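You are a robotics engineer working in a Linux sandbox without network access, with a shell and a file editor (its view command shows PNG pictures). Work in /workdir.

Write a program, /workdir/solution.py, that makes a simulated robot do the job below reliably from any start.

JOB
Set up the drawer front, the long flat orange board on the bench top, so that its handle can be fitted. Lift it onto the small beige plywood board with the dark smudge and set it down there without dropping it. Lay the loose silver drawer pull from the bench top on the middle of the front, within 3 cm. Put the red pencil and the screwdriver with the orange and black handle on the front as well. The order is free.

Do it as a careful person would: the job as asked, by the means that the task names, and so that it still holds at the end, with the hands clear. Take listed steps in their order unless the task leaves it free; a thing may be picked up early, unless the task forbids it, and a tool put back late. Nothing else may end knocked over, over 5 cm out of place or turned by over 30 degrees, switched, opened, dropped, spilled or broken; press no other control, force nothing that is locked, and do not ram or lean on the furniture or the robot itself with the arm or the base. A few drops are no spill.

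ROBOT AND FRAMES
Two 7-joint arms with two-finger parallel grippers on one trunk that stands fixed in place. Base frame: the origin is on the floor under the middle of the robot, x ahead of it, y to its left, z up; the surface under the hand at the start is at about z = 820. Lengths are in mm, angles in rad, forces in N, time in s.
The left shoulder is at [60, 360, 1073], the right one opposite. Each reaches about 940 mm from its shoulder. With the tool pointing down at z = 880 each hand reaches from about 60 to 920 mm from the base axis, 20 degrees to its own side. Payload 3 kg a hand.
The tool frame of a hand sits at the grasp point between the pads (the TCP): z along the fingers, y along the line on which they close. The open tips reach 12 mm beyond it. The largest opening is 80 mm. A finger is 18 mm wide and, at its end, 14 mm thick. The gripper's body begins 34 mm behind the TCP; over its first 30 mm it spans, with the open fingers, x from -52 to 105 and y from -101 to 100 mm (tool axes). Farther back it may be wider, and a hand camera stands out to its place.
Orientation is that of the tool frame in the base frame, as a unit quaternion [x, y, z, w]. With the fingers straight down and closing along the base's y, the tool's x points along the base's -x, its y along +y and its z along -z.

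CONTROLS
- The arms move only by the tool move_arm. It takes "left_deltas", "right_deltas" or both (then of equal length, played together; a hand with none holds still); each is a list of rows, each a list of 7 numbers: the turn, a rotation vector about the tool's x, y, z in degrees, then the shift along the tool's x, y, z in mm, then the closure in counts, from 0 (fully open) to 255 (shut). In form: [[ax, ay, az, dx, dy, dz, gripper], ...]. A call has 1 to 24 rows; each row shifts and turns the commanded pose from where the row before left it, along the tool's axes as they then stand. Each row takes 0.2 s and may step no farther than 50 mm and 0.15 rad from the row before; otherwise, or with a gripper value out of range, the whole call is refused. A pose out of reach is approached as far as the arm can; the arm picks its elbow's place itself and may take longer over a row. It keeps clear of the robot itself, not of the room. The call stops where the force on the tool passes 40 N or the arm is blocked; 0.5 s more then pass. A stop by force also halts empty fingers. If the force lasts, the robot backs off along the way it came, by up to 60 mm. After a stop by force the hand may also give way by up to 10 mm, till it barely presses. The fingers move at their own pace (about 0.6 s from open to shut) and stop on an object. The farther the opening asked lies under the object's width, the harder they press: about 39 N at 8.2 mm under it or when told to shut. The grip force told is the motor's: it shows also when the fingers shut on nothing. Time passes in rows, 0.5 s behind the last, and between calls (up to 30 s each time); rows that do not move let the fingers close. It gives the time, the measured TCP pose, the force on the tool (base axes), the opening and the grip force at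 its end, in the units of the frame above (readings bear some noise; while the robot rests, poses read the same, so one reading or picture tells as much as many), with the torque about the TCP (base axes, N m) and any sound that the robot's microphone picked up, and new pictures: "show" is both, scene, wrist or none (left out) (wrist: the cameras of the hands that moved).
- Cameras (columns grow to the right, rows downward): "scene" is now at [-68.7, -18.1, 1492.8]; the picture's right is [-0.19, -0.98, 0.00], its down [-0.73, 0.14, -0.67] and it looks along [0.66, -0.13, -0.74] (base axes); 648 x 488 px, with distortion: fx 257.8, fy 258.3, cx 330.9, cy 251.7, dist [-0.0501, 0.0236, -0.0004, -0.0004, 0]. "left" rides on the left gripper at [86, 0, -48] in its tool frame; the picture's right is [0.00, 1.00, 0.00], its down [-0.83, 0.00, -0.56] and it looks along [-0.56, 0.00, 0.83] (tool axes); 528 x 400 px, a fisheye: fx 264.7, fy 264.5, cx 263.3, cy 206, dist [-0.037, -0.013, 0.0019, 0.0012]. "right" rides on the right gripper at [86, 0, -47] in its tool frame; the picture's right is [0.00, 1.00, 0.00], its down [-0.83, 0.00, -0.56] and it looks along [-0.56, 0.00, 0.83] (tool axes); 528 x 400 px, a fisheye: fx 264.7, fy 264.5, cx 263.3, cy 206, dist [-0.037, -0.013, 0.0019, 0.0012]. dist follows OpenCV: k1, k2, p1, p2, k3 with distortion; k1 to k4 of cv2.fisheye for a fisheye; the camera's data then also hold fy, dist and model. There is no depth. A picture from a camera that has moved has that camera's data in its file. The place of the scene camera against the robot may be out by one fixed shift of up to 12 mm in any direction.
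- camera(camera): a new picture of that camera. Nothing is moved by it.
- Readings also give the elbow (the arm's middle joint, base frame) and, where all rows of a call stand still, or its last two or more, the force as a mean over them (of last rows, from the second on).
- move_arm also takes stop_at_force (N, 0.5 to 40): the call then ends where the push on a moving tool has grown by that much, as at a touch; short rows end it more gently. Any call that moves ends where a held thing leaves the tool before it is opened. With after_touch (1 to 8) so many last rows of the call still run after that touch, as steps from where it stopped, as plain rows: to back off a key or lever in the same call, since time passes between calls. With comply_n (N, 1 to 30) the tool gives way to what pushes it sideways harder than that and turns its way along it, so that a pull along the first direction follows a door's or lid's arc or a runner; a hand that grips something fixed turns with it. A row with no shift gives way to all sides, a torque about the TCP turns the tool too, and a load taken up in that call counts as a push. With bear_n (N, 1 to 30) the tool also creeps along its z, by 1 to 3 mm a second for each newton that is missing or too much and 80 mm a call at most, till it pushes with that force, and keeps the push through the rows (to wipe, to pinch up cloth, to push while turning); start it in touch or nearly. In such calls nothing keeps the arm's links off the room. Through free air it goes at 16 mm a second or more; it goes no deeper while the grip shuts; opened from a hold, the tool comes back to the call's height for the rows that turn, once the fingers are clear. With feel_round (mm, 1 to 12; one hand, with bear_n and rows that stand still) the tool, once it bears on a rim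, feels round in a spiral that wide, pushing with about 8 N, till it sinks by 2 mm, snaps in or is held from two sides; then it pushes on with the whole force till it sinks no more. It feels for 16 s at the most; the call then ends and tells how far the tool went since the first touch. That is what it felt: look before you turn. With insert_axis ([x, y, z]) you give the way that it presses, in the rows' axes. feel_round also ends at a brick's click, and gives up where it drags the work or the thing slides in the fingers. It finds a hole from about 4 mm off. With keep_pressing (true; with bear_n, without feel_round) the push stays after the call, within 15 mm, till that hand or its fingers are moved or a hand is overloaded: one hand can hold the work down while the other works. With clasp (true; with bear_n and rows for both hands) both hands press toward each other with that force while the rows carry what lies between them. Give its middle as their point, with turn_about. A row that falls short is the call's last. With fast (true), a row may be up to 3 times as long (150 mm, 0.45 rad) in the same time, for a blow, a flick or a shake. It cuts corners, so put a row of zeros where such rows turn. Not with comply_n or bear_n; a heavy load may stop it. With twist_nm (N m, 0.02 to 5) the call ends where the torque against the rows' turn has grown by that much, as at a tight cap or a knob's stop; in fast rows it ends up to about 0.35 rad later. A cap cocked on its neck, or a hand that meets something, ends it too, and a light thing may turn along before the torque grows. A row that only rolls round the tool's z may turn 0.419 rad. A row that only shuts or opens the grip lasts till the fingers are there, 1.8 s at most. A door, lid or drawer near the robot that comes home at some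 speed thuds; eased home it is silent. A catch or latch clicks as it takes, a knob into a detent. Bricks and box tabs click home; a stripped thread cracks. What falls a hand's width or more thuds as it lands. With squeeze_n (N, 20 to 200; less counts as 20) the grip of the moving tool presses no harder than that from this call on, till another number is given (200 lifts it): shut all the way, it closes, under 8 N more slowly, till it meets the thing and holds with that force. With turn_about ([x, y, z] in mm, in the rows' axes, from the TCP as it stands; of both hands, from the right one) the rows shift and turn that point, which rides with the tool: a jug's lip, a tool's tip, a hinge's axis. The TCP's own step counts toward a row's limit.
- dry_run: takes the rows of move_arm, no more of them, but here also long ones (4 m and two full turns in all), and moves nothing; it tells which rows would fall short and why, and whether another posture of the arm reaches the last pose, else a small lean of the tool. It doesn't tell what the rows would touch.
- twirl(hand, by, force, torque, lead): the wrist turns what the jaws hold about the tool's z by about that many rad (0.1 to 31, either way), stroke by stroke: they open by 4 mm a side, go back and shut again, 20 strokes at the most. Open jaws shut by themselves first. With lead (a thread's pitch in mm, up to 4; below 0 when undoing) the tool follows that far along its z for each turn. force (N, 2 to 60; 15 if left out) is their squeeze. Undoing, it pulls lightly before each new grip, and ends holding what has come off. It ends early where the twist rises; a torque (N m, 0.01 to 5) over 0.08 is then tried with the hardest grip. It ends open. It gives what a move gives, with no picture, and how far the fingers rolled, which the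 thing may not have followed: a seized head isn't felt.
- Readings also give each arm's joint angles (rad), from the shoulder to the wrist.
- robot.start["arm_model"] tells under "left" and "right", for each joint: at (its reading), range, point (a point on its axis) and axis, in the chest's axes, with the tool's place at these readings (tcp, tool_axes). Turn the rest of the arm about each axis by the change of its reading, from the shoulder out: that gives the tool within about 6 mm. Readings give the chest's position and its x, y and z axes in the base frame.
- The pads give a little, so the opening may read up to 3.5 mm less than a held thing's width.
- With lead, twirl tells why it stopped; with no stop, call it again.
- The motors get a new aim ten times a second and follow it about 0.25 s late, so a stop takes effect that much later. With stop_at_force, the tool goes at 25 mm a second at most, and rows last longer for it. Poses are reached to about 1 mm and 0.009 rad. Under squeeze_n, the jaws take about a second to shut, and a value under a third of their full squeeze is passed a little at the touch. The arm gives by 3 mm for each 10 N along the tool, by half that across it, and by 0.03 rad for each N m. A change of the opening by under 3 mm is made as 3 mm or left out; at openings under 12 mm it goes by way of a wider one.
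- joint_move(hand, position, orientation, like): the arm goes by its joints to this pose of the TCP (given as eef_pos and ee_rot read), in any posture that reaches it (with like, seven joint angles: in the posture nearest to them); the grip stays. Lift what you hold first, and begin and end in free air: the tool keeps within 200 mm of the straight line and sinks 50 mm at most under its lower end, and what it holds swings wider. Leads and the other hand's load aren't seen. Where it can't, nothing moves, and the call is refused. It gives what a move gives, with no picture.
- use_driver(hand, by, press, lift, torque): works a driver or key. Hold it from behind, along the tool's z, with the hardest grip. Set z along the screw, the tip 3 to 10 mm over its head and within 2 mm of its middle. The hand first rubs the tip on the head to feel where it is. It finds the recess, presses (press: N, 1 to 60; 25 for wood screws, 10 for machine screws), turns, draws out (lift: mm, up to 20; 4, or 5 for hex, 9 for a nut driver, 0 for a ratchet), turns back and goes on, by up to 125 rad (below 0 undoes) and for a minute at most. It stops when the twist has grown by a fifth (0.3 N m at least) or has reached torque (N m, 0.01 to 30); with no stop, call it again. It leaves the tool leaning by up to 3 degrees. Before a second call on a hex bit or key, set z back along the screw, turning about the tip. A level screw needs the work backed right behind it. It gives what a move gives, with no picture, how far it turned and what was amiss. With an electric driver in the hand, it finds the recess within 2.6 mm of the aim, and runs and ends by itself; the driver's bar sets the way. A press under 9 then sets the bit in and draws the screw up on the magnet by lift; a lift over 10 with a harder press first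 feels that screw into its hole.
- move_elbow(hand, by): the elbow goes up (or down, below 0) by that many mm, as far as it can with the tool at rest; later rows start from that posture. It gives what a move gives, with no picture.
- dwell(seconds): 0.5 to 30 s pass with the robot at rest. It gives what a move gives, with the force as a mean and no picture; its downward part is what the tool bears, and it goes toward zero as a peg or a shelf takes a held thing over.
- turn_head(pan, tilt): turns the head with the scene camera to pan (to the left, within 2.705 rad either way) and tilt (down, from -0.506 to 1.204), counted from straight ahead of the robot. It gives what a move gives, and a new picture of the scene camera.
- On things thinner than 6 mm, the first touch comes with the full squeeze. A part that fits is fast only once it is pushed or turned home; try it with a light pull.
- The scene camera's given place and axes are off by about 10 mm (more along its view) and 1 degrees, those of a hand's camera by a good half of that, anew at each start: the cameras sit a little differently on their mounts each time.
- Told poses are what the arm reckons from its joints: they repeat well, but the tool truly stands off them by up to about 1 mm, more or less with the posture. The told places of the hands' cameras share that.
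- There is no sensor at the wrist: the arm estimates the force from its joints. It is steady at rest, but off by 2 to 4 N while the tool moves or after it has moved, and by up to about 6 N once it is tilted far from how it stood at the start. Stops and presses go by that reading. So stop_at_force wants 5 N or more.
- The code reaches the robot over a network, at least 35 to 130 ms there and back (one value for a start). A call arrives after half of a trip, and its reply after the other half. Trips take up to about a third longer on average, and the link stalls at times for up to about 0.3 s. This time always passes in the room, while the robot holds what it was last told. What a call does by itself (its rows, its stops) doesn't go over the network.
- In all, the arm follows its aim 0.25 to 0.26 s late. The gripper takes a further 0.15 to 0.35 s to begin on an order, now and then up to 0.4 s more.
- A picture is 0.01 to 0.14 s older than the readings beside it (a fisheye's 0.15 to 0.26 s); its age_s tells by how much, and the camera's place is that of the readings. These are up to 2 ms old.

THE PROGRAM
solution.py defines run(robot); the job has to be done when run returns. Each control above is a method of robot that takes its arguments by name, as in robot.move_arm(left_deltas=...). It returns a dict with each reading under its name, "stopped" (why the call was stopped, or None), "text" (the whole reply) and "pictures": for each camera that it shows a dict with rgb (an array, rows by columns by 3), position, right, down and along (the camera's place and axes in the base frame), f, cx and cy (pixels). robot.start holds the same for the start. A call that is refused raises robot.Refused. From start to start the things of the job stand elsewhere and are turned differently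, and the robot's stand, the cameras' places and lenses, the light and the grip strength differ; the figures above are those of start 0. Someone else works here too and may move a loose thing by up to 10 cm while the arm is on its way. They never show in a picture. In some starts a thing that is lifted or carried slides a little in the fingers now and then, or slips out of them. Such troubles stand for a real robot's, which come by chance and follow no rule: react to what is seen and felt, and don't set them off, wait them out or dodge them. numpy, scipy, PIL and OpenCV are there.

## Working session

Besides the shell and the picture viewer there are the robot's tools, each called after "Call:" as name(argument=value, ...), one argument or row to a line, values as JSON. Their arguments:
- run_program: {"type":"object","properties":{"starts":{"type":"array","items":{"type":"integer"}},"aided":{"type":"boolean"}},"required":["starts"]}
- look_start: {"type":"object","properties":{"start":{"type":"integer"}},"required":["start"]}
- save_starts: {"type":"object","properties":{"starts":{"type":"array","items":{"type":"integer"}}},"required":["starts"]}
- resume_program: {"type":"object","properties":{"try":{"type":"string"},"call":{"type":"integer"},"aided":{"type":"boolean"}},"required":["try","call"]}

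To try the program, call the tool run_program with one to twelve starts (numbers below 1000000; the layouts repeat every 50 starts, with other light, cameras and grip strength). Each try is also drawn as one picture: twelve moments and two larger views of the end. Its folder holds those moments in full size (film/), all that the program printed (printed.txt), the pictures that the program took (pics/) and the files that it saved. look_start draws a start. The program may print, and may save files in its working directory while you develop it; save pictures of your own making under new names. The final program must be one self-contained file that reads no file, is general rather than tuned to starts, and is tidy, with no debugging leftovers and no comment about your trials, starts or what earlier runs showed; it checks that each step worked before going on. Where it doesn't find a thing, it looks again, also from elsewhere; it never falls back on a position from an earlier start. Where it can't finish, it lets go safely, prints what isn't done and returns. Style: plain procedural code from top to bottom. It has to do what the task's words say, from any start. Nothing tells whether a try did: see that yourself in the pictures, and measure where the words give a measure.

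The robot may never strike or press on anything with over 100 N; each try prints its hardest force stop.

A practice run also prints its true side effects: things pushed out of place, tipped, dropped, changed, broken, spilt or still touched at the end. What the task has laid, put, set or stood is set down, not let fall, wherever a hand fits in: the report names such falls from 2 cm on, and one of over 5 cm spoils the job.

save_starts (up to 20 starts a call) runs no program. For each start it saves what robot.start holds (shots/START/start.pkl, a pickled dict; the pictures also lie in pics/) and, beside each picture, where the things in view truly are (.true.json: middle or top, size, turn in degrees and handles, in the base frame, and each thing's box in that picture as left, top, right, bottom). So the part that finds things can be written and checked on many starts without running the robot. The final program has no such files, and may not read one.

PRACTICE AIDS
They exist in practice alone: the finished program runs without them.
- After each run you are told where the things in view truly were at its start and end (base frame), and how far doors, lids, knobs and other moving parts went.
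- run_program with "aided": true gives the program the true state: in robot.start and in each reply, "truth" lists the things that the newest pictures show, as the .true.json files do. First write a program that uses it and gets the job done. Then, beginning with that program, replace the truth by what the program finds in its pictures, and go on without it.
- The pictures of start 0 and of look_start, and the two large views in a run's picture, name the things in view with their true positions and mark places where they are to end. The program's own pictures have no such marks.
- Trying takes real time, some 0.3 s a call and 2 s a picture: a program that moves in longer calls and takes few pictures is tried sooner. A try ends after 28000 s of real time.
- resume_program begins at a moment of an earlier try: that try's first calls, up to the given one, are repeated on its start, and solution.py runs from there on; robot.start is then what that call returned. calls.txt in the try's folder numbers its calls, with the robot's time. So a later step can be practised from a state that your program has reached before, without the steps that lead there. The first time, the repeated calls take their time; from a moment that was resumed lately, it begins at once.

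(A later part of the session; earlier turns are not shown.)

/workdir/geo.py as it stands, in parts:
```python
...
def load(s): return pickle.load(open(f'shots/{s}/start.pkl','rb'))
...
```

```bash
cd /workdir && cat src/3_plan.py src/4_job.py
```

```text
# ---------------------------------------------------------------- planning

PALM = np.vstack([lattice((-52, -30, -8, 14, 36), np.linspace(-101, 101, 11), (-34,)),
                  lattice((58, 82, 105), (-22, 0, 22), (-34,))])
WRIST = np.vstack([PALM - (0, 0, 50), lattice((-55, 55), (-55, 55), (-130, -270))])


def finger_points(width):
    inner = width / 2
    one = np.vstack([lattice((-9, 0, 9), (inner, inner + 7, inner + 14), (12, 0)),
                     lattice((-10, 10), (inner + 27,), (-18,))])
    return np.vstack([one, one * (1, -1, 1)])


def room(points, things, above=2.0):
    """The least sideways gap between the points and the things that they are not well above."""
    gaps = [100.0]
    for name, thing in things.items():
        low = points[points[:, 2] < top(name, thing) + above]
        if len(low):
            gaps.append(outside(name, thing, low).min())
    return min(gaps)


def wall_room(pose, wall):
    return wall - in_base(pose, np.vstack([PALM, WRIST]))[:, 1].max()


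def reachable(hand, pose):
    """Whether the arm holds this pose with some reach and some wrist turn to spare."""
    way = pose[:3] - SHOULDER[hand]
    tool = attitude(pose).apply([0, 0, 1.0])
    flange = way - 207 * tool
    along = flange @ tool
    stretch = np.hypot(along, np.linalg.norm(flange - along * tool) - 88)
    twist = SIDE[hand] * (pose[3] - bearing(flange))
    return stretch < STRETCH and np.linalg.norm(way[:2]) > NEAREST and -150 < twist < 95


def without(things, *names):
    return {name: thing for name, thing in things.items() if name not in names}


def corner_poses(front, diagonal, gap=0.0):
    """Poses in which the open jaws straddle two opposite corners of the front, gap mm off its faces.

    With diagonal 1 the left hand has the near corner, with -1 the far one.
    """
    c, s = np.cos(np.radians(STRADDLE)), np.sin(np.radians(STRADDLE))
    half_length, half_width = np.array(SIZE["front"][:2]) / 2 + gap
    spot = np.array([half_length - 40 * s + 9 * c, diagonal * (half_width - 40 * c + 9 * s)])
    yaw = front["turn"] - 90 - diagonal * (90 - STRADDLE)
    heights = {hand: front["base"] + 14.5 + SIDE[hand] * spot @ slope(front) for hand in HANDS}
    return {hand: np.array([*to_base(front, SIDE[hand] * spot), heights[hand], yaw, 0, 0]) for hand in HANDS}


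def in_the_way(front, goal, diagonal, things):
    """The loose things that the fingers would meet, or that the front would cover or crowd at its goal."""
    fingers = np.vstack([in_base(pose, finger_points(80)) for place in (front, goal)
                         for pose in corner_poses(place, diagonal, 7).values()])
    names = []
    for name in LOOSE:
        if name in things and things[name]["base"] < top("front", front) - 2:
            thing = things[name]
            if (outside("front", goal, footprint(name, thing)).min() < 8
                    or outside("front", goal, to_base(thing, GRIPS[name][0][:2])) < THICKNESS[name] / 2 + 44
                    or room(fingers, {name: thing}) < 4):
                names.append(name)
    return names


def plan_front(things, wall):
    """Choose the corners to hold and the front's place on the plywood, as central as wall and things allow.

    Gives the diagonal, that place, and the loose things that have to be moved first; or None.
    """
    front, plywood = things["front"], things["plywood"]
    best, least = None, np.inf
    shifts = lattice(range(-48, 49, 8), range(-88, 17, 8), range(-28, 29, 4))
    costs = np.linalg.norm(shifts[:, :2], axis=1) ** 1.3 / 2 + np.abs(shifts[:, 2])
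    for diagonal in (1, -1):
        poses = corner_poses(front, diagonal, 7)
        gap = room(in_base(poses["left"], finger_points(80)), {"plywood": plywood})
        if gap < 0 or wall_room(poses["left"], wall) < 4 or not all(reachable(hand, poses[hand]) for hand in HANDS):
            continue
        for index in np.argsort(costs):
            cost = costs[index] + 4 * max(0, 10 - gap)
            if cost >= least:
                break
            goal = {"at": plywood["at"] + shifts[index, :2], "turn": 90 + shifts[index, 2],
                    "base": top("plywood", plywood)}
            ends = corner_poses(goal, diagonal, 6)
            if (outside("plywood", plywood, goal["at"]) > -28 or wall_room(ends["left"], wall) < 10
                    or footprint("front", goal)[:, 1].max() > wall - 12
                    or not all(reachable(hand, ends[hand]) for hand in HANDS)):
                continue
            blockers = in_the_way(front, goal, diagonal, things)
            if cost + 70 * len(blockers) < least:
                best, least = (diagonal, goal, blockers), cost + 70 * len(blockers)
    return best


def places_on_front(name, things):
    """Places on the front for a loose thing, each with a cost: the pull in the middle, the tools beside it."""
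    front = things["front"]
    middle = {"at": front["at"], "turn": front["turn"], "base": top("front", front)}
    taken = {other: thing for other, thing in without(things, name).items() if thing["base"] >= middle["base"] - 2}
    spots = [(0, 0)]
    if name != "pull":
        taken.setdefault("pull", middle)
        spots = lattice((-180, -150, -120, 120, 150, 180), (0,))
    # The screwdriver goes on the left half, unless the plywood props mainly the right one.
    heavy_half = -1 if to_own(front, things["plywood"]["at"])[0] < -30 else 1
    places = []
    for spot, turn in itertools.product(spots, range(0, 360, 15)):
        place = dict(middle, at=to_base(front, spot), turn=front["turn"] + turn)
        points = footprint(name, place)
        if outside("front", front, points).max() < -18 and all(
                outside(other, thing, points).min() > 22 for other, thing in taken.items()):
            wrong_side = spot[0] * (heavy_half if name == "screwdriver" else -heavy_half) < 0
            leverage = np.linalg.norm(to_base(place, GRIPS[name][0][:2]) - things["plywood"]["at"])
            places.append((0.3 * abs(wrap(turn, 180)) + 0.12 * leverage + 25 * wrong_side, place))
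    return places


def places_aside(name, things, diagonal, goal, wall):
    """Free places on the bench, behind the front's goal, for a loose thing that is in the way."""
    thing, places = things[name], []
    for x, y, turn in lattice(range(150, 291, 35), range(-240, 241, 40), range(-90, 91, 30)):
        place = {"at": goal["at"] + (x, y), "turn": thing["turn"] + turn, "base": BENCH}
        points = footprint(name, place)
        if (points[:, 1].max() < wall - WALL_GAP - 30 and outside("front", goal, points).min() > 50
                and all(outside(other, things[other], points).min() > 45 for other in without(things, name))
                and not in_the_way(things["front"], goal, diagonal, {name: place})):
            places.append((0.1 * np.linalg.norm(place["at"] - thing["at"]), place))
    return sorted(places, key=lambda entry: entry[0])[:60]


def grip_pose(name, thing, spot, yaw, roll, pitch):
    """The pose that has the thing between the pads at that spot, the fingertips just above what it lies on."""
    pose = np.array([0, 0, 0, yaw, roll, pitch], float)
    height = 0.7 - in_base(pose, finger_points(THICKNESS[name] + 8))[:, 2].min()
    height = max(height, SIZE[name][2] / 2 + 0.5)
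    tool = attitude(pose).apply([0, 0, 1.0])
    pose[:2] = to_base(thing, spot) + tool[:2] / tool[2] * (height - SIZE[name][2] / 2)
    pose[2] = thing["base"] + height
    return pose


def carried(pose, thing, place, turn):
    """Where a hand that took the thing in this pose stands once the thing is at the place."""
    spot = to_base(place, to_own(thing, pose))
    return np.array([*spot, pose[2] + place["base"] - thing["base"], pose[3] + turn, *pose[4:]])


def hand_fits(hand, pose, width, things, wall):
    if not (reachable(hand, pose) and reachable(hand, raised(pose, 60))) or wall_room(pose, wall) < 12:
        return False
    palm = in_base(pose, PALM)
    return (palm[:, 2].min() > BENCH + 6 and room(palm, things, 3.5) > 12
            and room(in_base(pose, finger_points(width)), things, -1) > 3)


def grip_choices(name, thing):
    """All ways to take a loose thing, cheapest first: upright and with room between the pads is best."""
    rolls = (0, 8, -8, 16, -16, 22, -22) if name == "screwdriver" else (0, 6, -6)
    choices = []
    for hand, (*spot, turn, cost), half_turns, roll, pitch, play in itertools.product(
            HANDS, GRIPS[name], (-1, 0, 1), rolls, (0, -8, 8, -16, 16, -24, -32, -40), (18, 10)):
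        yaw = wrap(thing["turn"] + turn, 180) + 180 * half_turns
        twist = abs(yaw - bearing(thing["at"] - SHOULDER[hand][:2]))
        cost += (15 * (hand == "right") + 0.1 * twist + 0.8 * abs(pitch) + 4 * (18 - play)
                 + (1.5 if name == "screwdriver" else 4) * abs(roll))
        if twist < 160:
            choices.append((cost, hand, THICKNESS[name] + play, spot, yaw, roll, pitch))
    return sorted(choices)


def plan_transfer(name, things, places, wall):
    """Choose the hand, its grip and one of the places; None if no way is free and within reach."""
    thing, others = things[name], without(things, name)
    best, least = None, np.inf
    for cost, hand, width, *grip in grip_choices(name, thing):
        if cost + min((entry[0] for entry in places), default=np.inf) >= least:
            break
        take = grip_pose(name, thing, *grip)
        if not hand_fits(hand, take, width, others, wall):
            continue
        load = attitude(take).inv().apply(np.insert(footprint(name, thing), 2, thing["base"], axis=1) - take[:3])
        for place_cost, place in places:
            turn = wrap(place["turn"] - thing["turn"])
            put = carried(take, thing, place, turn)
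            total = cost + place_cost + 0.08 * abs(turn)
            if total < least and hand_fits(hand, put, width, others, wall) and all(
                    wall_room(pose, wall) > 12 and in_base(pose, load)[:, 1].max() < wall - 15
                    and reachable(hand, pose) for pose in np.linspace(take, put, 12)):
                best, least = {"hand": hand, "take": take, "put": put, "load": load, "width": width}, total
    return best


# ---------------------------------------------------------------- the front

def press(robot, inward, wanted, tries, tolerance=2.5):
    """Creep the left hand along inward and the right one against it till each pushes with the wanted force."""
    for attempt in range(tries + 1):
        pushes = {hand: -SIDE[hand] * force(hand)[:2] @ inward for hand in HANDS}
        if attempt == tries or all(abs(wanted - push) < tolerance for push in pushes.values()):
            return min(pushes.values()) > wanted / 2
        goals = {}
        for hand, push in pushes.items():
            creep = np.clip(GIVE * (wanted - push), -2, 3.5)
            goals[hand] = aim[hand] + np.r_[SIDE[hand] * creep * inward, 0, 0, 0, 0]
        if not move(robot, goals, step=1.5, pressing=True):
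            return False


def borne():
    return -(force("left")[2] + force("right")[2])


def holding_front(turn):
    squeeze = (force("left") - force("right"))[:2] @ spin(turn)[:, 0] / 2
    return squeeze > SQUEEZE / 2 and borne() > 6


def move_both(robot, by, step):
    return move(robot, {hand: raised(aim[hand], by) for hand in HANDS}, step=step, pressing=True)


def let_go_of_front(robot, turn, diagonal):
    """Lower the front till something else bears it, then draw both hands off its corners."""
    for _ in range(28):
        if borne() < 1.5 or min(reading[hand + "_eef_pos"][2] for hand in HANDS) < BENCH + 13:
            break
        if not move_both(robot, -1.5, 1):
            break
    goals = {hand: measured_pose(hand, aim[hand][3]) + np.r_[SIDE[hand] * spin(turn) @ (6, 6 * diagonal), 0, 0, 0, 0]
             for hand in HANDS}
    move(robot, goals, step=2)
    rise(robot, HANDS)


def carry_route(front, goal, diagonal):
    """Places of the front on its way, bowed away from the robot where a hand would pass too near its shoulder."""
    count = int(np.ceil(max(np.linalg.norm(goal["at"] - front["at"]) / 55, abs(goal["turn"] - front["turn"]) / 4, 1)))
    route = []
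    for part in np.linspace(0, 1, count + 1)[1:]:
        place = {key: front[key] + part * (goal[key] - front[key]) for key in ("at", "turn", "base")}
        while part < 1 and min(np.linalg.norm(pose[:2] - SHOULDER[hand][:2])
                               for hand, pose in corner_poses(place, diagonal).items()) < NEAREST + 10:
            place["at"] = place["at"] + (3, 0)
        route.append(place)
    return route


def carry_front(robot, front, goal, diagonal):
    """Clasp the front by two opposite corners, lift it over and set it down. True if it was held all the way."""
    poses = corner_poses(front, diagonal, 7)
    if not (move(robot, {hand: raised(poses[hand], 36) for hand in HANDS}, step=25)
            and move(robot, poses, step=4, stop_at_force=8)):
        rise(robot, HANDS)
        return False
    turn = front["turn"]
    # The long sides are only felt for, since a front that lies on the plywood swivels away from that push.
    press(robot, -diagonal * spin(turn)[:, 1], 8, 7)
    held = press(robot, -spin(turn)[:, 0], SQUEEZE, 10)
    if held:
        # A slight twist keeps the second finger of each hand on the long side, so that the front can't roll.
        move(robot, {hand: aim[hand] + (0, 0, 0, diagonal, 0, 0) for hand in HANDS}, pressing=True)
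        front = dict(front, at=np.mean([reading[hand + "_eef_pos"][:2] for hand in HANDS], axis=0))
        height = corner_poses(goal, diagonal)["left"][2] + 19
        held = (move(robot, {hand: raised(aim[hand], height - aim[hand][2]) for hand in HANDS}, step=4, pressing=True)
                and holding_front(turn))
    for place in carry_route(front, goal, diagonal):
        if not held:
            break
        press(robot, -spin(turn)[:, 0], SQUEEZE, 1, tolerance=3.5)
        level = dict(place, base=front["base"])
        goals = {hand: carried(aim[hand], front, level, place["turn"] - turn) for hand in HANDS}
        front, turn = place, place["turn"]
        held = move(robot, goals, step=8, pressing=True) and holding_front(turn)
    if held:
        move_both(robot, -10, 2.5)
    let_go_of_front(robot, turn, diagonal)
    return held


def set_front(robot, things, wall):
    """One attempt at the front, or at clearing a loose thing out of its way. False if no way to do so is found."""
    plan = plan_front(things, wall)
    if plan is None:
        return False
    diagonal, goal, blockers = plan
    if blockers:
        return any(transfer(robot, name, things, places_aside(name, things, diagonal, goal, wall), wall)
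                   for name in blockers)
    pictures = look_from(robot, [raised(pose, 190) for pose in corner_poses(things["front"], diagonal, 7).values()])
    if not all(find_again(name, things[name], pictures) for name in ("front", "plywood")):
        print("A board is not where it was seen; looking again.")
    elif not carry_front(robot, things["front"], goal, diagonal):
        print("The hold on the front failed; looking again.")
    return True


# ---------------------------------------------------------------- the loose things

def gripping(hand, name):
    return THICKNESS[name] * 0.7 - 3.5 < reading[hand + "_gripper_width"] < THICKNESS[name] + 6


def pick_up(robot, name, thing, plan):
    """Come down on a loose thing in stages, looking at it each time, and grip it. True if it is then held."""
    hand, take = plan["hand"], plan["take"]
    opening[hand] = 80
    if not travel(robot, hand, raised(take, 95)):
        return False
    for height in (95, 50):
        move(robot, {hand: raised(take, height)}, step=15, rest=2)
        seen = find_again(name, thing, [snap(robot, hand)])
        if seen is None:
            print("The %s is not where it was seen; looking again." % name)
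            return False
        take, thing = carried(take, thing, seen, seen["turn"] - thing["turn"]), seen
    set_jaws(robot, hand, plan["width"])
    move(robot, {hand: raised(take, 40)}, step=10)
    move(robot, {hand: take}, step=3.5, stop_at_force=7)
    if aim[hand][2] > take[2] + 4:
        print("The fingers met something above the %s; looking again." % name)
        return False
    set_jaws(robot, hand, 0)
    if not gripping(hand, name):
        print("The fingers missed the %s; looking again." % name)
        set_jaws(robot, hand, plan["width"])
        return False
    return True


def carry(robot, name, things, plan):
    """Take a held thing to above its place, just clear of what it passes over. True if it is still held there."""
    hand, put = plan["hand"], plan["put"]
    hang = plan["take"][2] - things[name]["base"]
    points = np.vstack([plan["load"], finger_points(THICKNESS[name])])
    stops = np.linspace(aim[hand], put, 5)
    for start, end in zip(stops, stops[1:]):
        swept = np.vstack([in_base(pose, points) for pose in np.linspace(start, end, 8)])
        height = hang + 8 + max([BENCH + 15] + [top(other, thing) for other, thing in without(things, name).items()
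                                                if outside(other, thing, swept).min() < 15])
        for pose, step in ((start, 10), (end, 16)):
            goal = raised(pose, height - pose[2])
            if np.abs(goal - aim[hand]).max() > 0.5 and not (move(robot, {hand: goal}, step) and gripping(hand, name)):
                return False
    return True


def transfer(robot, name, things, places, wall):
    """One attempt to take a loose thing and lay it at one of the places. False if no way to do so is found."""
    plan = plan_transfer(name, things, places, wall)
    if plan is None:
        return False
    hand = plan["hand"]
    if pick_up(robot, name, things[name], plan):
        if carry(robot, name, things, plan):
            move(robot, {hand: plan["put"]}, step=2, stop_at_force=6)
        else:
            print("The %s was not carried to its place; looking again." % name)
            if reading[hand + "_gripper_width"] > 2:
                move(robot, {hand: raised(aim[hand], plan["take"][2] - aim[hand][2])}, step=3, stop_at_force=6)
        set_jaws(robot, hand, plan["width"])
    rise(robot, [hand])
    return True


# ---------------------------------------------------------------- the job

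def is_done(name, things):
    if name not in things or outside("plywood", things["plywood"], things["front"]["at"]) > -5:
        return False
    thing, front = things[name], things["front"]
    if name == "front":
        return True
    if thing["base"] != top("front", front):
        return False
    if name == "pull":
        return np.linalg.norm(thing["at"] - front["at"]) < 18
    return outside("front", front, footprint(name, thing)).max() < 0


def do_next(robot, left, things, wall, attempts):
    """One attempt at the first open step that can be done. False if there is none."""
    for name in ["front"] if "front" in left else left:
        if name in things and attempts[name] < ATTEMPTS:
            if (set_front(robot, things, wall) if name == "front"
                    else transfer(robot, name, things, places_on_front(name, things), wall)):
                attempts[name] += 1
                return True
    return False


def work(robot):
    """Look, do the next open step, and look again, until all is seen in place. Gives what is left to do."""
    pictures = calibrate(robot)
    wall = pictures and find_wall(pictures)
    if wall is None:
        print("The bench top and its left end were not made out.")
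        return ["front", *LOOSE]
    known, attempts, idle = {}, dict.fromkeys(SIZE, 0), 0
    while idle < 2:
        things = survey(robot, known)
        known.update(things)
        left = [name for name in ("front", *LOOSE) if not is_done(name, things)]
        if not left:
            return left
        idle = 0 if do_next(robot, left, things, wall, attempts) else idle + 1
    print("What is left is not seen, can't be reached safely, or has failed too often.")
    return left


def run(robot):
    reading.update(robot.start)
    for hand in HANDS:
        aim[hand], opening[hand], mount[hand] = measured_pose(hand, 0), 80, np.zeros(6)
    left = work(robot)
    rise(robot, HANDS)
    print("Not done: " + ", ".join(left) + "." if left else "The front is on the plywood with all three things on it.")
```

```bash
cd /workdir && cat > t_ext.py <<'EOF'
import pickle,glob,os,numpy as np,cv2
rows=[]
for d in sorted(glob.glob('shots/*/start.pkl'),key=lambda p:int(p.split('/')[1])):
    n=int(d.split('/')[1])
    s=pickle.load(open(d,'rb'))
    for h in ('left','right'):
        rgb=s['pictures'][h]['rgb'].astype(np.float32)
        c=rgb[60:260,130:400]
        clip=(c[...,0]>251).mean()
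        m=np.median(c.reshape(-1,3),axis=0)
        g=c[...,1]
        noise=np.median(np.abs(g-cv2.medianBlur(g,3)))
        hp=np.abs(g-cv2.GaussianBlur(g,(0,0),1))
        sharp=np.percentile(hp,99.5)/np.percentile(np.abs(cv2.GaussianBlur(g,(0,0),2)-cv2.GaussianBlur(g,(0,0),5)),99.5)
        rows.append((n,h,clip,*m,np.log(m[0]/m[2]),np.log(m[1]**2/m[0]/m[2]),np.median(hp)/m[1]*100,sharp))
import operator
def show(k,rev,name):
    print(name)
    for r in sorted(rows,key=lambda r:r[k],reverse=rev)[:7]:
        print('  %d %s clip %.2f rgb %.0f %.0f %.0f warm %.2f green %.2f noise %.2f sharp %.2f'%r)
print(len(rows))
show(2,True,'clip');show(4,False,'dark');show(6,True,'warm');show(6,False,'cold');show(7,True,'green');show(7,False,'magenta');show(8,True,'noise');show(9,False,'blur')
EOF
python3 t_ext.py; cat src/9_debug.py; cat stats.py
```

```text
260
clip
  13 right clip 0.48 rgb 250 181 132 warm 0.64 green -0.01 noise 0.40 sharp 0.71
  204 right clip 0.34 rgb 223 165 115 warm 0.66 green 0.06 noise 0.96 sharp 0.87
  106 right clip 0.32 rgb 217 148 103 warm 0.75 green -0.02 noise 0.71 sharp 0.35
  256 right clip 0.23 rgb 220 160 114 warm 0.66 green 0.02 noise 0.42 sharp 0.65
  229 right clip 0.21 rgb 227 163 118 warm 0.65 green -0.01 noise 0.66 sharp 0.58
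  118 left clip 0.19 rgb 225 165 114 warm 0.68 green 0.06 noise 0.37 sharp 0.40
  173 right clip 0.18 rgb 222 154 108 warm 0.72 green -0.01 noise 0.34 sharp 0.70
dark
  150 right clip 0.00 rgb 147 104 75 warm 0.67 green -0.02 noise 0.54 sharp 0.49
  211 right clip 0.00 rgb 146 106 74 warm 0.68 green 0.04 noise 1.15 sharp 0.78
  102 right clip 0.00 rgb 158 111 79 warm 0.69 green -0.01 noise 0.48 sharp 0.73
  5 left clip 0.00 rgb 144 112 81 warm 0.58 green 0.07 noise 0.91 sharp 0.52
  24 left clip 0.00 rgb 178 112 73 warm 0.89 green -0.04 noise 1.18 sharp 0.42
  158 left clip 0.00 rgb 150 112 81 warm 0.62 green 0.03 noise 1.20 sharp 0.44
  172 left clip 0.00 rgb 154 112 80 warm 0.65 green 0.02 noise 0.91 sharp 0.58
warm
  11 right clip 0.11 rgb 224 124 74 warm 1.11 green -0.08 noise 0.48 sharp 0.57
  24 left clip 0.00 rgb 178 112 73 warm 0.89 green -0.04 noise 1.18 sharp 0.42
  228 right clip 0.00 rgb 200 128 86 warm 0.84 green -0.05 noise 0.50 sharp 0.67
  28 right clip 0.00 rgb 201 130 87 warm 0.84 green -0.03 noise 0.41 sharp 0.40
  4 right clip 0.09 rgb 225 146 99 warm 0.82 green -0.04 noise 0.39 sharp 0.69
  165 right clip 0.00 rgb 212 136 94 warm 0.81 green -0.07 noise 0.60 sharp 0.47
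  163 right clip 0.05 rgb 217 142 98 warm 0.79 green -0.05 noise 0.76 sharp 1.16
cold
  217 left clip 0.00 rgb 174 144 109 warm 0.47 green 0.09 noise 0.68 sharp 0.35
  117 right clip 0.00 rgb 157 129 97 warm 0.48 green 0.09 noise 0.70 sharp 0.76
  123 left clip 0.00 rgb 162 127 96 warm 0.52 green 0.04 noise 0.80 sharp 0.53
  14 right clip 0.00 rgb 194 154 114 warm 0.53 green 0.07 noise 0.82 sharp 0.53
  6 left clip 0.00 rgb 172 135 101 warm 0.53 green 0.05 noise 0.34 sharp 0.34
  251 left clip 0.00 rgb 166 131 97 warm 0.54 green 0.06 noise 0.86 sharp 0.91
  173 left clip 0.00 rgb 156 121 91 warm 0.54 green 0.03 noise 1.09 sharp 0.45
green
  108 left clip 0.00 rgb 146 114 80 warm 0.60 green 0.11 noise 0.88 sharp 0.61
  219 left clip 0.00 rgb 166 123 82 warm 0.71 green 0.11 noise 0.60 sharp 0.47
  122 left clip 0.00 rgb 184 143 100 warm 0.61 green 0.11 noise 0.66 sharp 0.67
  151 left clip 0.00 rgb 190 151 108 warm 0.56 green 0.11 noise 0.55 sharp 0.52
  20 left clip 0.00 rgb 192 148 103 warm 0.62 green 0.10 noise 0.89 sharp 0.82
  28 left clip 0.00 rgb 179 139 98 warm 0.60 green 0.10 noise 0.63 sharp 0.47
  207 left clip 0.00 rgb 172 129 88 warm 0.67 green 0.09 noise 0.98 sharp 0.44
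magenta
  220 right clip 0.11 rgb 233 151 107 warm 0.78 green -0.09 noise 0.36 sharp 1.00
  2 right clip 0.00 rgb 210 140 101 warm 0.73 green -0.08 noise 0.93 sharp 0.53
  11 right clip 0.11 rgb 224 124 74 warm 1.11 green -0.08 noise 0.48 sharp 0.57
  165 right clip 0.00 rgb 212 136 94 warm 0.81 green -0.07 noise 0.60 sharp 0.47
  258 right clip 0.00 rgb 196 132 95 warm 0.72 green -0.07 noise 0.45 sharp 0.78
  155 right clip 0.11 rgb 230 154 109 warm 0.75 green -0.06 noise 0.31 sharp 0.65
  108 right clip 0.00 rgb 215 142 99 warm 0.78 green -0.05 noise 0.67 sharp 0.63
noise
  158 left clip 0.00 rgb 150 112 81 warm 0.62 green 0.03 noise 1.20 sharp 0.44
  24 left clip 0.00 rgb 178 112 73 warm 0.89 green -0.04 noise 1.18 sharp 0.42
  150 left clip 0.00 rgb 185 140 99 warm 0.63 green 0.07 noise 1.16 sharp 0.91
  229 left clip 0.00 rgb 164 121 84 warm 0.67 green 0.06 noise 1.15 sharp 0.58
  211 right clip 0.00 rgb 146 106 74 warm 0.68 green 0.04 noise 1.15 sharp 0.78
  162 left clip 0.00 rgb 160 121 86 warm 0.62 green 0.06 noise 1.13 sharp 0.54
  209 left clip 0.00 rgb 186 134 92 warm 0.70 green 0.05 noise 1.11 sharp 0.60
blur
  212 right clip 0.06 rgb 212 152 109 warm 0.67 green -0.00 noise 0.31 sharp 0.31
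  165 left clip 0.01 rgb 205 151 106 warm 0.66 green 0.05 noise 0.32 sharp 0.31
  250 left clip 0.00 rgb 183 135 94 warm 0.67 green 0.06 noise 0.39 sharp 0.32
  23 right clip 0.00 rgb 163 125 90 warm 0.59 green 0.06 noise 0.96 sharp 0.32
  22 left clip 0.00 rgb 177 135 96 warm 0.61 green 0.07 noise 0.38 sharp 0.33
  258 left clip 0.01 rgb 197 148 103 warm 0.65 green 0.08 noise 0.42 sharp 0.33
  2 left clip 0.00 rgb 184 138 97 warm 0.64 green 0.06 noise 0.44 sharp 0.33


import pickle
CARRYPICS=False
FAKE={}
np.set_printoptions(precision=1,suppress=True,linewidth=220)
_TN={'taped drawer front':'front','plywood board':'plywood','drawer pull':'pull','pencil':'pencil','cross screwdriver':'screwdriver'}
_run=run
def run(robot):
    log=open('log.txt','w'); pics=[]; last={}; st={'el':0,'n':0}
    import inspect
    class W:
        start=robot.start; Refused=robot.Refused
        def __getattr__(s,k):
            def f(**kw):
                r=getattr(robot,k)(**kw); st['n']+=1
                who='/'.join(x.function for x in inspect.stack(0)[1:7][::-1] if x.function not in('move','order','run','work','<listcomp>','<genexpr>'))
                if k=='camera':
                    p=dict(r['pictures'][kw['camera']]); p.pop('rgb'); p.update(truth=r.get('truth'),hand=kw['camera'],who=who,n=st['n'],aim={h:aim[h].copy() for h in aim},opening=dict(opening)); pics.append(p)
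                    log.write('%d cam %s %s\n'%(st['n'],kw['camera'],who))
                elif 'left_elbow' in r:
                    st['el']=max(st['el'],r['left_elbow'][1])
                    hs=[h for h in HANDS if h+'_deltas' in kw] or HANDS; old=dict(reading); reading.update(r)
                    log.write('%d %.1f %s '%(st['n'],r['time_s'],who)+' | '.join('%s %s F%s w%.1f q%s ely%d'%(h[0],measured_pose(h,aim[h][3]),force(h),r[h+'_gripper_width'],np.array(r[h+'_joint angles']),r[h+'_elbow'][1]) for h in hs)+' '+(r['stopped'] or '')[:110]+''.join(' <'+l+'>' for l in r['text'].split('\n') if not l.startswith(('left','right','chest','head','time','stop')))+'\n'); reading.clear(); reading.update(old)
                if k=='camera':
                  for t in r.get('truth') or []:
                    n=_TN.get(t['name'])
                    if n:
                        v=np.array(t['centre']+[t['yaw'],t['tilt']])
                        if n not in last or np.abs(v-last[n]).max()>1.5: log.write('   TRUTH %s %s\n'%(n,v))
                        last[n]=v
                log.flush(); return r
            return f
    g=globals()
    def wrapf(name):
        f=g[name]
        def w(*a,**k):
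            r=f(*a,**k); log.write('   %s %s -> %s\n'%(name,a[0] if isinstance(a[0],str) else '',{k:v for k,v in r.items() if k!='load'} if isinstance(r,dict) else r)); return r
        g[name]=w
    for n in ('plan_front','plan_transfer','find_wall','find_boards'): wrapf(n)
    f0=g['find']
    def f1(name,ps,th):
        r=f0(name,ps,th); e=''
        if r is not None and name in last: e='err %s %.1f'%(to_own({'at':last[name][:2],'turn':last[name][3]},r['at']),wrap(r['turn']-last[name][3],180))
        log.write('   FIND %s %d %s\n'%(name,len(ps),'None' if r is None else '%.2f %s %.0f z%.0f %s'%(likeness(name,r,ps),r['at'],r['turn'],r['base'],e))); return r
    g['find']=f1
    f2=g['find_again']
    def f3(name,th,ps):
        r=f2(name,th,ps); q=refine(name,th,ps); e=''
        if name in last: e='err %s %.1f'%(to_own({'at':last[name][:2],'turn':last[name][3]},q['at']),wrap(q['turn']-last[name][3],180))
        log.write('   AGAIN %s %s %.2f shift %.1f %.1f %s\n'%(name,'None' if r is None else 'ok',likeness(name,q,ps,False),np.linalg.norm(q['at']-th['at']),q['turn']-th['turn'],e)); return r
    g['find_again']=f3
    f4=g['holding_front']
    def f5(turn):
        r=f4(turn)
        if CARRYPICS: W().camera(camera='left'); W().camera(camera='scene')
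        return r
    g['holding_front']=f5
    f6=g['find_boards']
    def f7(ps,known):
        r=f6(ps,known)
        if r and not st.get('carried'):
            for k,d in FAKE.items():
                if np.abs(r['plywood']['at']-k).max()<5: r['plywood']['at']=r['plywood']['at']+d; missed['plywood']=r['plywood']; print('fake',d)
        return r
    g['find_boards']=f7
    f8=g['carry_front']
    def f9(*a):
        st['carried']=1; return f8(*a)
    g['carry_front']=f9
    try: _run(W())
    finally:
        pickle.dump(pics,open('pics.pkl','wb')); pickle.dump(mount,open('mount.pkl','wb')); print('max elbow y',st['el'])
import sys,re,collections,numpy as np
F=collections.defaultdict(list)
for run in sys.argv[1:]:
    L=open(run+'/log.txt').read().split('\n')
    for i,l in enumerate(L):
        m=re.match(r'\s+(FIND|AGAIN) (\w+) (\S+) (\S+)',l)
        if m:
            if 'None' in l or (m[1]=='FIND' and m[3]!='4'): print(run[5:],l.strip(),'|',L[i-1].strip()[:80] if 'TRUTH' in L[i-1] else '')
            if 'None' not in l:
                e=re.search(r'err \[(.*)\]',l); F[m[1],m[2]].append([float(m[4])]+([abs(float(x)) for x in e[1].split()] if e else [0,0]))
        elif 'stopped' in l or '<' in l or '-> None' in l: print(run[5:],l[:110],'...',l[l.find('stopped'):][:130] if 'stopped' in l else l[l.find('<'):][:200])
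for k in sorted(F): a=np.array(F[k]); print(k,len(a),'min like %.2f'%a[:,0].min(),'max err',a[:,1:].max(0))
```

Call:
run_program(
  starts=[204,106,256,229,118,211,158,217,220,108,165,173],
  aided=true,
)

```text
start 204: the program ran to its end; ended at 318 s after 159 calls; force stops 0; side effects: none; picture: runs/028_start204/film.png
truly, at the start (base frame, mm): taped drawer front middle [517.0, -312.0, 831.0], turned 92.0 degrees; plywood board middle [505.0, 258.0, 829.0], turned 57.0 degrees; drawer pull middle [691.0, -78.0, 825.0], turned -90.0 degrees; pencil middle [723.0, 309.0, 824.0], turned -28.0 degrees; cross screwdriver middle [753.0, 436.0, 835.0], turned -165.0 degrees
truly, at the end (base frame, mm): taped drawer front middle [507.0, 218.0, 849.0], turned 99.0 degrees; plywood board middle [504.0, 258.0, 829.0], turned 57.0 degrees; drawer pull middle [507.0, 222.0, 866.0], turned -80.0 degrees; pencil middle [533.0, 47.0, 865.0], turned -81.0 degrees; cross screwdriver middle [479.0, 394.0, 876.0], turned 130.0 degrees; drill chuck middle [1058.0, -222.0, 1021.0], turned to 0.0 degrees (shut 0.0, open 360.0); screw tub middle [1110.0, 330.0, 865.0], turned -90.0 degrees
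truly, parts that move: drill chuck turns from 0 (shut) to 360 (open) degrees: 0 at the start, 0 to 0 on the way, 0 at the end; first runner screw slides from 0 (shut) to 12 (open) mm: 0 at the start, 0 to 0 on the way, 0 at the end; second runner screw slides from 0 (shut) to 12 (open) mm: 0 at the start, 0 to 0 on the way, 0 at the end; drill battery release button turns from 0 (shut) to 12 (open) degrees: -0 at the start, -0 to -0 on the way, -0 at the end
The fingers met something above the pencil; looking again.
The front is on the plywood with all three things on it.
max elbow y 404.1

start 106: the program ran to its end; ended at 280 s after 139 calls; force stops 0; side effects: none; picture: runs/028_start106/film.png
truly, at the start (base frame, mm): taped drawer front middle [554.0, -352.0, 831.0], turned -96.0 degrees; plywood board middle [530.0, 150.0, 829.0], turned -90.0 degrees; drawer pull middle [751.0, -92.0, 825.0], turned -90.0 degrees; pencil middle [751.0, 283.0, 824.0], turned -29.0 degrees; cross screwdriver middle [765.0, 408.0, 835.0], turned 157.0 degrees
truly, at the end (base frame, mm): taped drawer front middle [531.0, 151.0, 849.0], turned -90.0 degrees; drawer pull middle [532.0, 149.0, 866.0], turned -89.0 degrees; pencil middle [534.0, -23.0, 865.0], turned -90.0 degrees; cross screwdriver middle [529.0, 327.0, 876.0], turned 91.0 degrees; drill chuck middle [1108.0, -222.0, 1021.0], turned to 0.0 degrees (shut 0.0, open 360.0)
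truly, parts that move: first runner screw slides from 0 (shut) to 12 (open) mm: 0 at the start, 0 to 0 on the way, 0 at the end; drill chuck turns from 0 (shut) to 360 (open) degrees: 0 at the start, 0 to 0 on the way, 0 at the end; second runner screw slides from 0 (shut) to 12 (open) mm: 0 at the start, 0 to 0 on the way, 0 at the end; third runner screw slides from 0 (shut) to 12 (open) mm: 0 at the start, 0 to 0 on the way, 0 at the end; drill battery release button turns from 0 (shut) to 12 (open) degrees: -0 at the start, -0 to -0 on the way, -0 at the end; drill trigger slides from 0 (shut) to 8 (open) mm: -0 at the start, -0 to -0 on the way, -0 at the end
The front is on the plywood with all three things on it.
max elbow y 373.8

start 256: the program ran to its end; ended at 283 s after 139 calls; force stops 0; side effects: none; picture: runs/028_start256/film.png
truly, at the start (base frame, mm): taped drawer front middle [554.0, -352.0, 831.0], turned -96.0 degrees; plywood board middle [530.0, 150.0, 829.0], turned -90.0 degrees; drawer pull middle [752.0, -92.0, 825.0], turned -90.0 degrees; pencil middle [751.0, 283.0, 824.0], turned -29.0 degrees; cross screwdriver middle [765.0, 408.0, 835.0], turned 157.0 degrees
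truly, at the end (base frame, mm): taped drawer front middle [531.0, 148.0, 849.0], turned -90.0 degrees; drawer pull middle [533.0, 147.0, 866.0], turned -89.0 degrees; pencil middle [532.0, -24.0, 865.0], turned -90.0 degrees; cross screwdriver middle [530.0, 332.0, 876.0], turned 91.0 degrees
truly, parts that move: drill chuck turns from 0 (shut) to 360 (open) degrees: 0 at the start, 0 to 0 on the way, 0 at the end; second runner screw slides from 0 (shut) to 12 (open) mm: 0 at the start, 0 to 0 on the way, 0 at the end; third runner screw slides from 0 (shut) to 12 (open) mm: 0 at the start, 0 to 0 on the way, 0 at the end; first runner screw slides from 0 (shut) to 12 (open) mm: 0 at the start, 0 to 0 on the way, 0 at the end; drill battery release button turns from 0 (shut) to 12 (open) degrees: -0 at the start, -0 to -0 on the way, -0 at the end
The front is on the plywood with all three things on it.
max elbow y 374.1

start 229: the program ran to its end; ended at 277 s after 141 calls; force stops 0; side effects: none; picture: runs/028_start229/film.png
truly, at the start (base frame, mm): taped drawer front middle [470.0, -280.0, 831.0], turned -90.0 degrees; plywood board middle [478.0, 219.0, 829.0], turned 87.0 degrees; drawer pull middle [645.0, 62.0, 825.0], turned -90.0 degrees; pencil middle [705.0, 306.0, 824.0], turned -12.0 degrees; cross screwdriver middle [738.0, 453.0, 835.0], turned -19.0 degrees
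truly, at the end (base frame, mm): taped drawer front middle [481.0, 218.0, 849.0], turned -90.0 degrees; drawer pull middle [484.0, 223.0, 866.0], turned -90.0 degrees; pencil middle [477.0, 105.0, 865.0], turned -60.0 degrees; cross screwdriver middle [478.0, 391.0, 876.0], turned 59.0 degrees; drill chuck middle [1058.0, -172.0, 1021.0], turned to 0.0 degrees (shut 0.0, open 360.0); first runner screw middle [745.0, -440.0, 847.0], slid to 0.0 (shut 0.0, open 12.0); drill trigger middle [1129.0, -178.0, 970.0], slid to -0.0 (shut 0.0, open 8.0); screw tub middle [1110.0, 380.0, 865.0], turned -90.0 degrees
truly, parts that move: first runner screw slides from 0 (shut) to 12 (open) mm: 0 at the start, 0 to 0 on the way, 0 at the end; drill chuck turns from 0 (shut) to 360 (open) degrees: 0 at the start, 0 to 0 on the way, 0 at the end; first nail slides from 0 (shut) to 14 (open) mm: 0 at the start, 0 to 0 on the way, 0 at the end; drill trigger slides from 0 (shut) to 8 (open) mm: -0 at the start, -0 to -0 on the way, -0 at the end; second runner screw slides from 0 (shut) to 12 (open) mm: 0 at the start, 0 to 0 on the way, 0 at the end; third runner screw slides from 0 (shut) to 12 (open) mm: 0 at the start, 0 to 0 on the way, 0 at the end
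The front is on the plywood with all three things on it.
max elbow y 389.0

start 118: the program ran to its end; ended at 378 s after 167 calls; force stops 0; side effects: none; picture: runs/028_start118/film.png
truly, at the start (base frame, mm): taped drawer front middle [450.0, -331.0, 831.0], turned 82.0 degrees; plywood board middle [424.0, 233.0, 829.0], turned 78.0 degrees; drawer pull middle [659.0, 117.0, 825.0], turned -90.0 degrees; pencil middle [632.0, 280.0, 824.0], turned 164.0 degrees; cross screwdriver middle [653.0, 480.0, 835.0], turned -160.0 degrees
truly, at the end (base frame, mm): taped drawer front middle [425.0, 232.0, 849.0], turned 90.0 degrees; plywood board middle [424.0, 233.0, 829.0], turned 78.0 degrees; drawer pull middle [426.0, 235.0, 866.0], turned -89.0 degrees; pencil middle [425.0, 50.0, 865.0], turned 91.0 degrees; cross screwdriver middle [421.0, 411.0, 876.0], turned 123.0 degrees; first runner screw middle [695.0, -440.0, 847.0], slid to 0.0 (shut 0.0, open 12.0)
truly, parts that move: first runner screw slides from 0 (shut) to 12 (open) mm: 0 at the start, 0 to 0 on the way, 0 at the end; drill chuck turns from 0 (shut) to 360 (open) degrees: 0 at the start, 0 to 0 on the way, 0 at the end; drill battery release button turns from 0 (shut) to 12 (open) degrees: -0 at the start, -0 to -0 on the way, -0 at the end; drill trigger slides from 0 (shut) to 8 (open) mm: -0 at the start, -0 to -0 on the way, -0 at the end; first nail slides from 0 (shut) to 14 (open) mm: 0 at the start, 0 to 0 on the way, 0 at the end; second runner screw slides from 0 (shut) to 12 (open) mm: 0 at the start, 0 to 0 on the way, 0 at the end; third runner screw slides from 0 (shut) to 12 (open) mm: 0 at the start, 0 to 0 on the way, 0 at the end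; direction switch slides from 0 (shut) to 8 (open) mm: 0 at the start, 0 to 0 on the way, 0 at the end
The front is on the plywood with all three things on it.
max elbow y 400.9

start 211: the program ran to its end; ended at 275 s after 140 calls; force stops 0; side effects: none; picture: runs/028_start211/film.png
truly, at the start (base frame, mm): taped drawer front middle [470.0, -330.0, 831.0], turned -90.0 degrees; plywood board middle [545.0, 127.0, 829.0], turned 128.0 degrees; drawer pull middle [732.0, -87.0, 825.0], turned -90.0 degrees; pencil middle [700.0, 200.0, 824.0], turned -90.0 degrees; cross screwdriver middle [762.0, 352.0, 835.0], turned 99.0 degrees
truly, at the end (base frame, mm): taped drawer front middle [546.0, 125.0, 849.0], turned -90.0 degrees; plywood board middle [545.0, 127.0, 829.0], turned 129.0 degrees; drawer pull middle [548.0, 124.0, 866.0], turned -90.0 degrees; pencil middle [546.0, -47.0, 865.0], turned -91.0 degrees; cross screwdriver middle [548.0, 303.0, 876.0], turned 91.0 degrees; drill chuck middle [1058.0, -222.0, 1021.0], turned to 0.0 degrees (shut 0.0, open 360.0); screw tub middle [1110.0, 330.0, 865.0], turned -90.0 degrees
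truly, parts that move: drill chuck turns from 0 (shut) to 360 (open) degrees: 0 at the start, 0 to 0 on the way, 0 at the end; first runner screw slides from 0 (shut) to 12 (open) mm: 0 at the start, 0 to 0 on the way, 0 at the end; second runner screw slides from 0 (shut) to 12 (open) mm: 0 at the start, 0 to 0 on the way, 0 at the end; drill battery release button turns from 0 (shut) to 12 (open) degrees: -0 at the start, -0 to -0 on the way, -0 at the end; drill trigger slides from 0 (shut) to 8 (open) mm: -0 at the start, -0 to -0 on the way, -0 at the end; spare battery release button turns from 0 (shut) to 12 (open) degrees: -0 at the start, -0 to -0 on the way, -0 at the end; direction switch slides from 0 (shut) to 8 (open) mm: 0 at the start, 0 to 0 on the way, 0 at the end
The front is on the plywood with all three things on it.
max elbow y 370.2

start 158: the program ran to its end; ended at 325 s after 154 calls; force stops 0; side effects: none; picture: runs/028_start158/film.png
truly, at the start (base frame, mm): taped drawer front middle [561.0, -316.0, 831.0], turned 93.0 degrees; plywood board middle [558.0, 162.0, 829.0], turned 86.0 degrees; drawer pull middle [695.0, -210.0, 825.0], turned -90.0 degrees; pencil middle [743.0, 327.0, 824.0], turned 73.0 degrees; cross screwdriver middle [850.0, 397.0, 835.0], turned -109.0 degrees
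truly, at the end (base frame, mm): taped drawer front middle [559.0, 158.0, 849.0], turned 90.0 degrees; plywood board middle [558.0, 162.0, 829.0], turned 86.0 degrees; drawer pull middle [559.0, 157.0, 866.0], turned -89.0 degrees; pencil middle [562.0, -25.0, 865.0], turned 90.0 degrees; cross screwdriver middle [560.0, 337.0, 876.0], turned -90.0 degrees; drill chuck middle [1108.0, -222.0, 1021.0], turned to 0.0 degrees (shut 0.0, open 360.0)
truly, parts that move: first runner screw slides from 0 (shut) to 12 (open) mm: 0 at the start, 0 to 0 on the way, 0 at the end; drill chuck turns from 0 (shut) to 360 (open) degrees: 0 at the start, 0 to 0 on the way, 0 at the end; second runner screw slides from 0 (shut) to 12 (open) mm: 0 at the start, 0 to 0 on the way, 0 at the end; third runner screw slides from 0 (shut) to 12 (open) mm: 0 at the start, 0 to 0 on the way, 0 at the end; drill battery release button turns from 0 (shut) to 12 (open) degrees: -0 at the start, -0 to -0 on the way, -0 at the end
The pencil is not where it was seen; looking again.
The front is on the plywood with all three things on it.
max elbow y 399.0

start 217: the program ran to its end; ended at 308 s after 145 calls; force stops 0; side effects: none; picture: runs/028_start217/film.png
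truly, at the start (base frame, mm): taped drawer front middle [470.0, -330.0, 831.0], turned -90.0 degrees; plywood board middle [532.0, 124.0, 829.0], turned -89.0 degrees; drawer pull middle [658.0, -187.0, 825.0], turned -90.0 degrees; pencil middle [700.0, 113.0, 824.0], turned 23.0 degrees; cross screwdriver middle [762.0, 337.0, 835.0], turned 69.0 degrees
truly, at the end (base frame, mm): taped drawer front middle [525.0, 123.0, 849.0], turned -90.0 degrees; drawer pull middle [530.0, 123.0, 866.0], turned -90.0 degrees; pencil middle [521.0, -1.0, 865.0], turned 45.0 degrees; cross screwdriver middle [525.0, 301.0, 876.0], turned 74.0 degrees; drill chuck middle [1058.0, -222.0, 1021.0], turned to 0.0 degrees (shut 0.0, open 360.0); screw tub middle [1110.0, 330.0, 865.0], turned -90.0 degrees
truly, parts that move: drill chuck turns from 0 (shut) to 360 (open) degrees: 0 at the start, 0 to 0 on the way, 0 at the end; first runner screw slides from 0 (shut) to 12 (open) mm: 0 at the start, 0 to 0 on the way, 0 at the end; second runner screw slides from 0 (shut) to 12 (open) mm: 0 at the start, 0 to 0 on the way, 0 at the end; third runner screw slides from 0 (shut) to 12 (open) mm: 0 at the start, 0 to 0 on the way, 0 at the end; drill battery release button turns from 0 (shut) to 12 (open) degrees: -0 at the start, -0 to -0 on the way, -0 at the end
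The screwdriver is not where it was seen; looking again.
The front is on the plywood with all three things on it.
max elbow y 369.2

start 220: the program ran to its end; ended at 292 s after 141 calls; force stops 0; side effects: none; picture: runs/028_start220/film.png
truly, at the start (base frame, mm): taped drawer front middle [466.0, -333.0, 831.0], turned 90.0 degrees; plywood board middle [469.0, 192.0, 829.0], turned -100.0 degrees; drawer pull middle [725.0, -191.0, 825.0], turned -90.0 degrees; pencil middle [695.0, 126.0, 824.0], turned 159.0 degrees; cross screwdriver middle [747.0, 284.0, 835.0], turned 87.0 degrees
truly, at the end (base frame, mm): taped drawer front middle [472.0, 191.0, 849.0], turned 90.0 degrees; plywood board middle [469.0, 193.0, 829.0], turned -100.0 degrees; drawer pull middle [473.0, 191.0, 866.0], turned -90.0 degrees; pencil middle [470.0, 6.0, 865.0], turned 90.0 degrees; cross screwdriver middle [470.0, 371.0, 876.0], turned 90.0 degrees; first runner screw middle [745.0, -440.0, 847.0], slid to 0.0 (shut 0.0, open 12.0); screw tub middle [1110.0, 380.0, 865.0], turned -90.0 degrees
truly, parts that move: drill chuck turns from 0 (shut) to 360 (open) degrees: 0 at the start, 0 to 0 on the way, 0 at the end; first runner screw slides from 0 (shut) to 12 (open) mm: 0 at the start, 0 to 0 on the way, 0 at the end; first nail slides from 0 (shut) to 14 (open) mm: 0 at the start, 0 to 0 on the way, 0 at the end; third runner screw slides from 0 (shut) to 12 (open) mm: 0 at the start, 0 to 0 on the way, 0 at the end; second runner screw slides from 0 (shut) to 12 (open) mm: 0 at the start, 0 to 0 on the way, 0 at the end; drill battery release button turns from 0 (shut) to 12 (open) degrees: -0 at the start, -0 to -0 on the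 way, -0 at the end
The front is on the plywood with all three things on it.
max elbow y 384.0

start 108: the program ran to its end; ended at 288 s after 140 calls; force stops 0; side effects: none; picture: runs/028_start108/film.png
truly, at the start (base frame, mm): taped drawer front middle [561.0, -316.0, 831.0], turned 93.0 degrees; plywood board middle [558.0, 162.0, 829.0], turned 86.0 degrees; drawer pull middle [694.0, -210.0, 825.0], turned -90.0 degrees; pencil middle [743.0, 327.0, 824.0], turned 73.0 degrees; cross screwdriver middle [850.0, 397.0, 835.0], turned -109.0 degrees
truly, at the end (base frame, mm): taped drawer front middle [559.0, 160.0, 849.0], turned 90.0 degrees; drawer pull middle [559.0, 160.0, 866.0], turned -89.0 degrees; pencil middle [560.0, -23.0, 865.0], turned 90.0 degrees; cross screwdriver middle [560.0, 342.0, 876.0], turned -87.0 degrees
truly, parts that move: drill chuck turns from 0 (shut) to 360 (open) degrees: 0 at the start, 0 to 0 on the way, 0 at the end; second runner screw slides from 0 (shut) to 12 (open) mm: 0 at the start, 0 to 0 on the way, 0 at the end; first runner screw slides from 0 (shut) to 12 (open) mm: 0 at the start, 0 to 0 on the way, 0 at the end; third runner screw slides from 0 (shut) to 12 (open) mm: 0 at the start, 0 to 0 on the way, 0 at the end; drill battery release button turns from 0 (shut) to 12 (open) degrees: -0 at the start, -0 to -0 on the way, -0 at the end
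The front is on the plywood with all three things on it.
max elbow y 409.2

start 165: the program ran to its end; ended at 299 s after 139 calls; force stops 0; side effects: none; picture: runs/028_start165/film.png
truly, at the start (base frame, mm): taped drawer front middle [517.0, -356.0, 831.0], turned 88.0 degrees; plywood board middle [510.0, 105.0, 829.0], turned -122.0 degrees; drawer pull middle [772.0, -155.0, 825.0], turned -90.0 degrees; pencil middle [719.0, 150.0, 824.0], turned 134.0 degrees; cross screwdriver middle [818.0, 344.0, 835.0], turned -36.0 degrees
truly, at the end (base frame, mm): taped drawer front middle [510.0, 104.0, 849.0], turned 90.0 degrees; plywood board middle [510.0, 105.0, 829.0], turned -122.0 degrees; drawer pull middle [510.0, 104.0, 866.0], turned -89.0 degrees; pencil middle [510.0, -82.0, 865.0], turned 90.0 degrees; cross screwdriver middle [506.0, 275.0, 876.0], turned 75.0 degrees; side panel middle [745.0, -600.0, 835.0], turned -90.0 degrees
truly, parts that move: drill chuck turns from 0 (shut) to 360 (open) degrees: 0 at the start, 0 to 0 on the way, 0 at the end; first runner screw slides from 0 (shut) to 12 (open) mm: 0 at the start, 0 to 0 on the way, 0 at the end; second runner screw slides from 0 (shut) to 12 (open) mm: 0 at the start, 0 to 0 on the way, 0 at the end; drill battery release button turns from 0 (shut) to 12 (open) degrees: -0 at the start, -0 to -0 on the way, -0 at the end; drill trigger slides from 0 (shut) to 8 (open) mm: -0 at the start, -0 to -0 on the way, -0 at the end; direction switch slides from 0 (shut) to 8 (open) mm: 0 at the start, 0 to 0 on the way, 0 at the end; spare battery release button turns from 0 (shut) to 12 (open) degrees: -0 at the start, -0 to -0 on the way, -0 at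 the end
The front is on the plywood with all three things on it.
max elbow y 363.8

start 173: the program ran to its end; ended at 319 s after 159 calls; force stops 0; side effects: none; picture: runs/028_start173/film.png
truly, at the start (base frame, mm): taped drawer front middle [520.0, -280.0, 831.0], turned -90.0 degrees; plywood board middle [547.0, 284.0, 829.0], turned -105.0 degrees; drawer pull middle [719.0, 143.0, 825.0], turned -90.0 degrees; pencil middle [744.0, 283.0, 824.0], turned 39.0 degrees; cross screwdriver middle [824.0, 443.0, 835.0], turned 47.0 degrees
truly, at the end (base frame, mm): taped drawer front middle [543.0, 284.0, 849.0], turned -106.0 degrees; drawer pull middle [545.0, 284.0, 866.0], turned -105.0 degrees; pencil middle [499.0, 135.0, 865.0], turned 44.0 degrees; cross screwdriver middle [591.0, 453.0, 876.0], turned 75.0 degrees; drill chuck middle [1108.0, -172.0, 1021.0], turned to 0.0 degrees (shut 0.0, open 360.0); first runner screw middle [795.0, -440.0, 847.0], slid to 0.0 (shut 0.0, open 12.0)
truly, parts that move: first runner screw slides from 0 (shut) to 12 (open) mm: 0 at the start, 0 to 0 on the way, 0 at the end; drill chuck turns from 0 (shut) to 360 (open) degrees: 0 at the start, 0 to 0 on the way, 0 at the end; first nail slides from 0 (shut) to 14 (open) mm: 0 at the start, 0 to 0 on the way, 0 at the end; second runner screw slides from 0 (shut) to 12 (open) mm: 0 at the start, 0 to 0 on the way, 0 at the end; third runner screw slides from 0 (shut) to 12 (open) mm: 0 at the start, 0 to 0 on the way, 0 at the end
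The screwdriver is not where it was seen; looking again.
The front is on the plywood with all three things on it.
max elbow y 441.0
```

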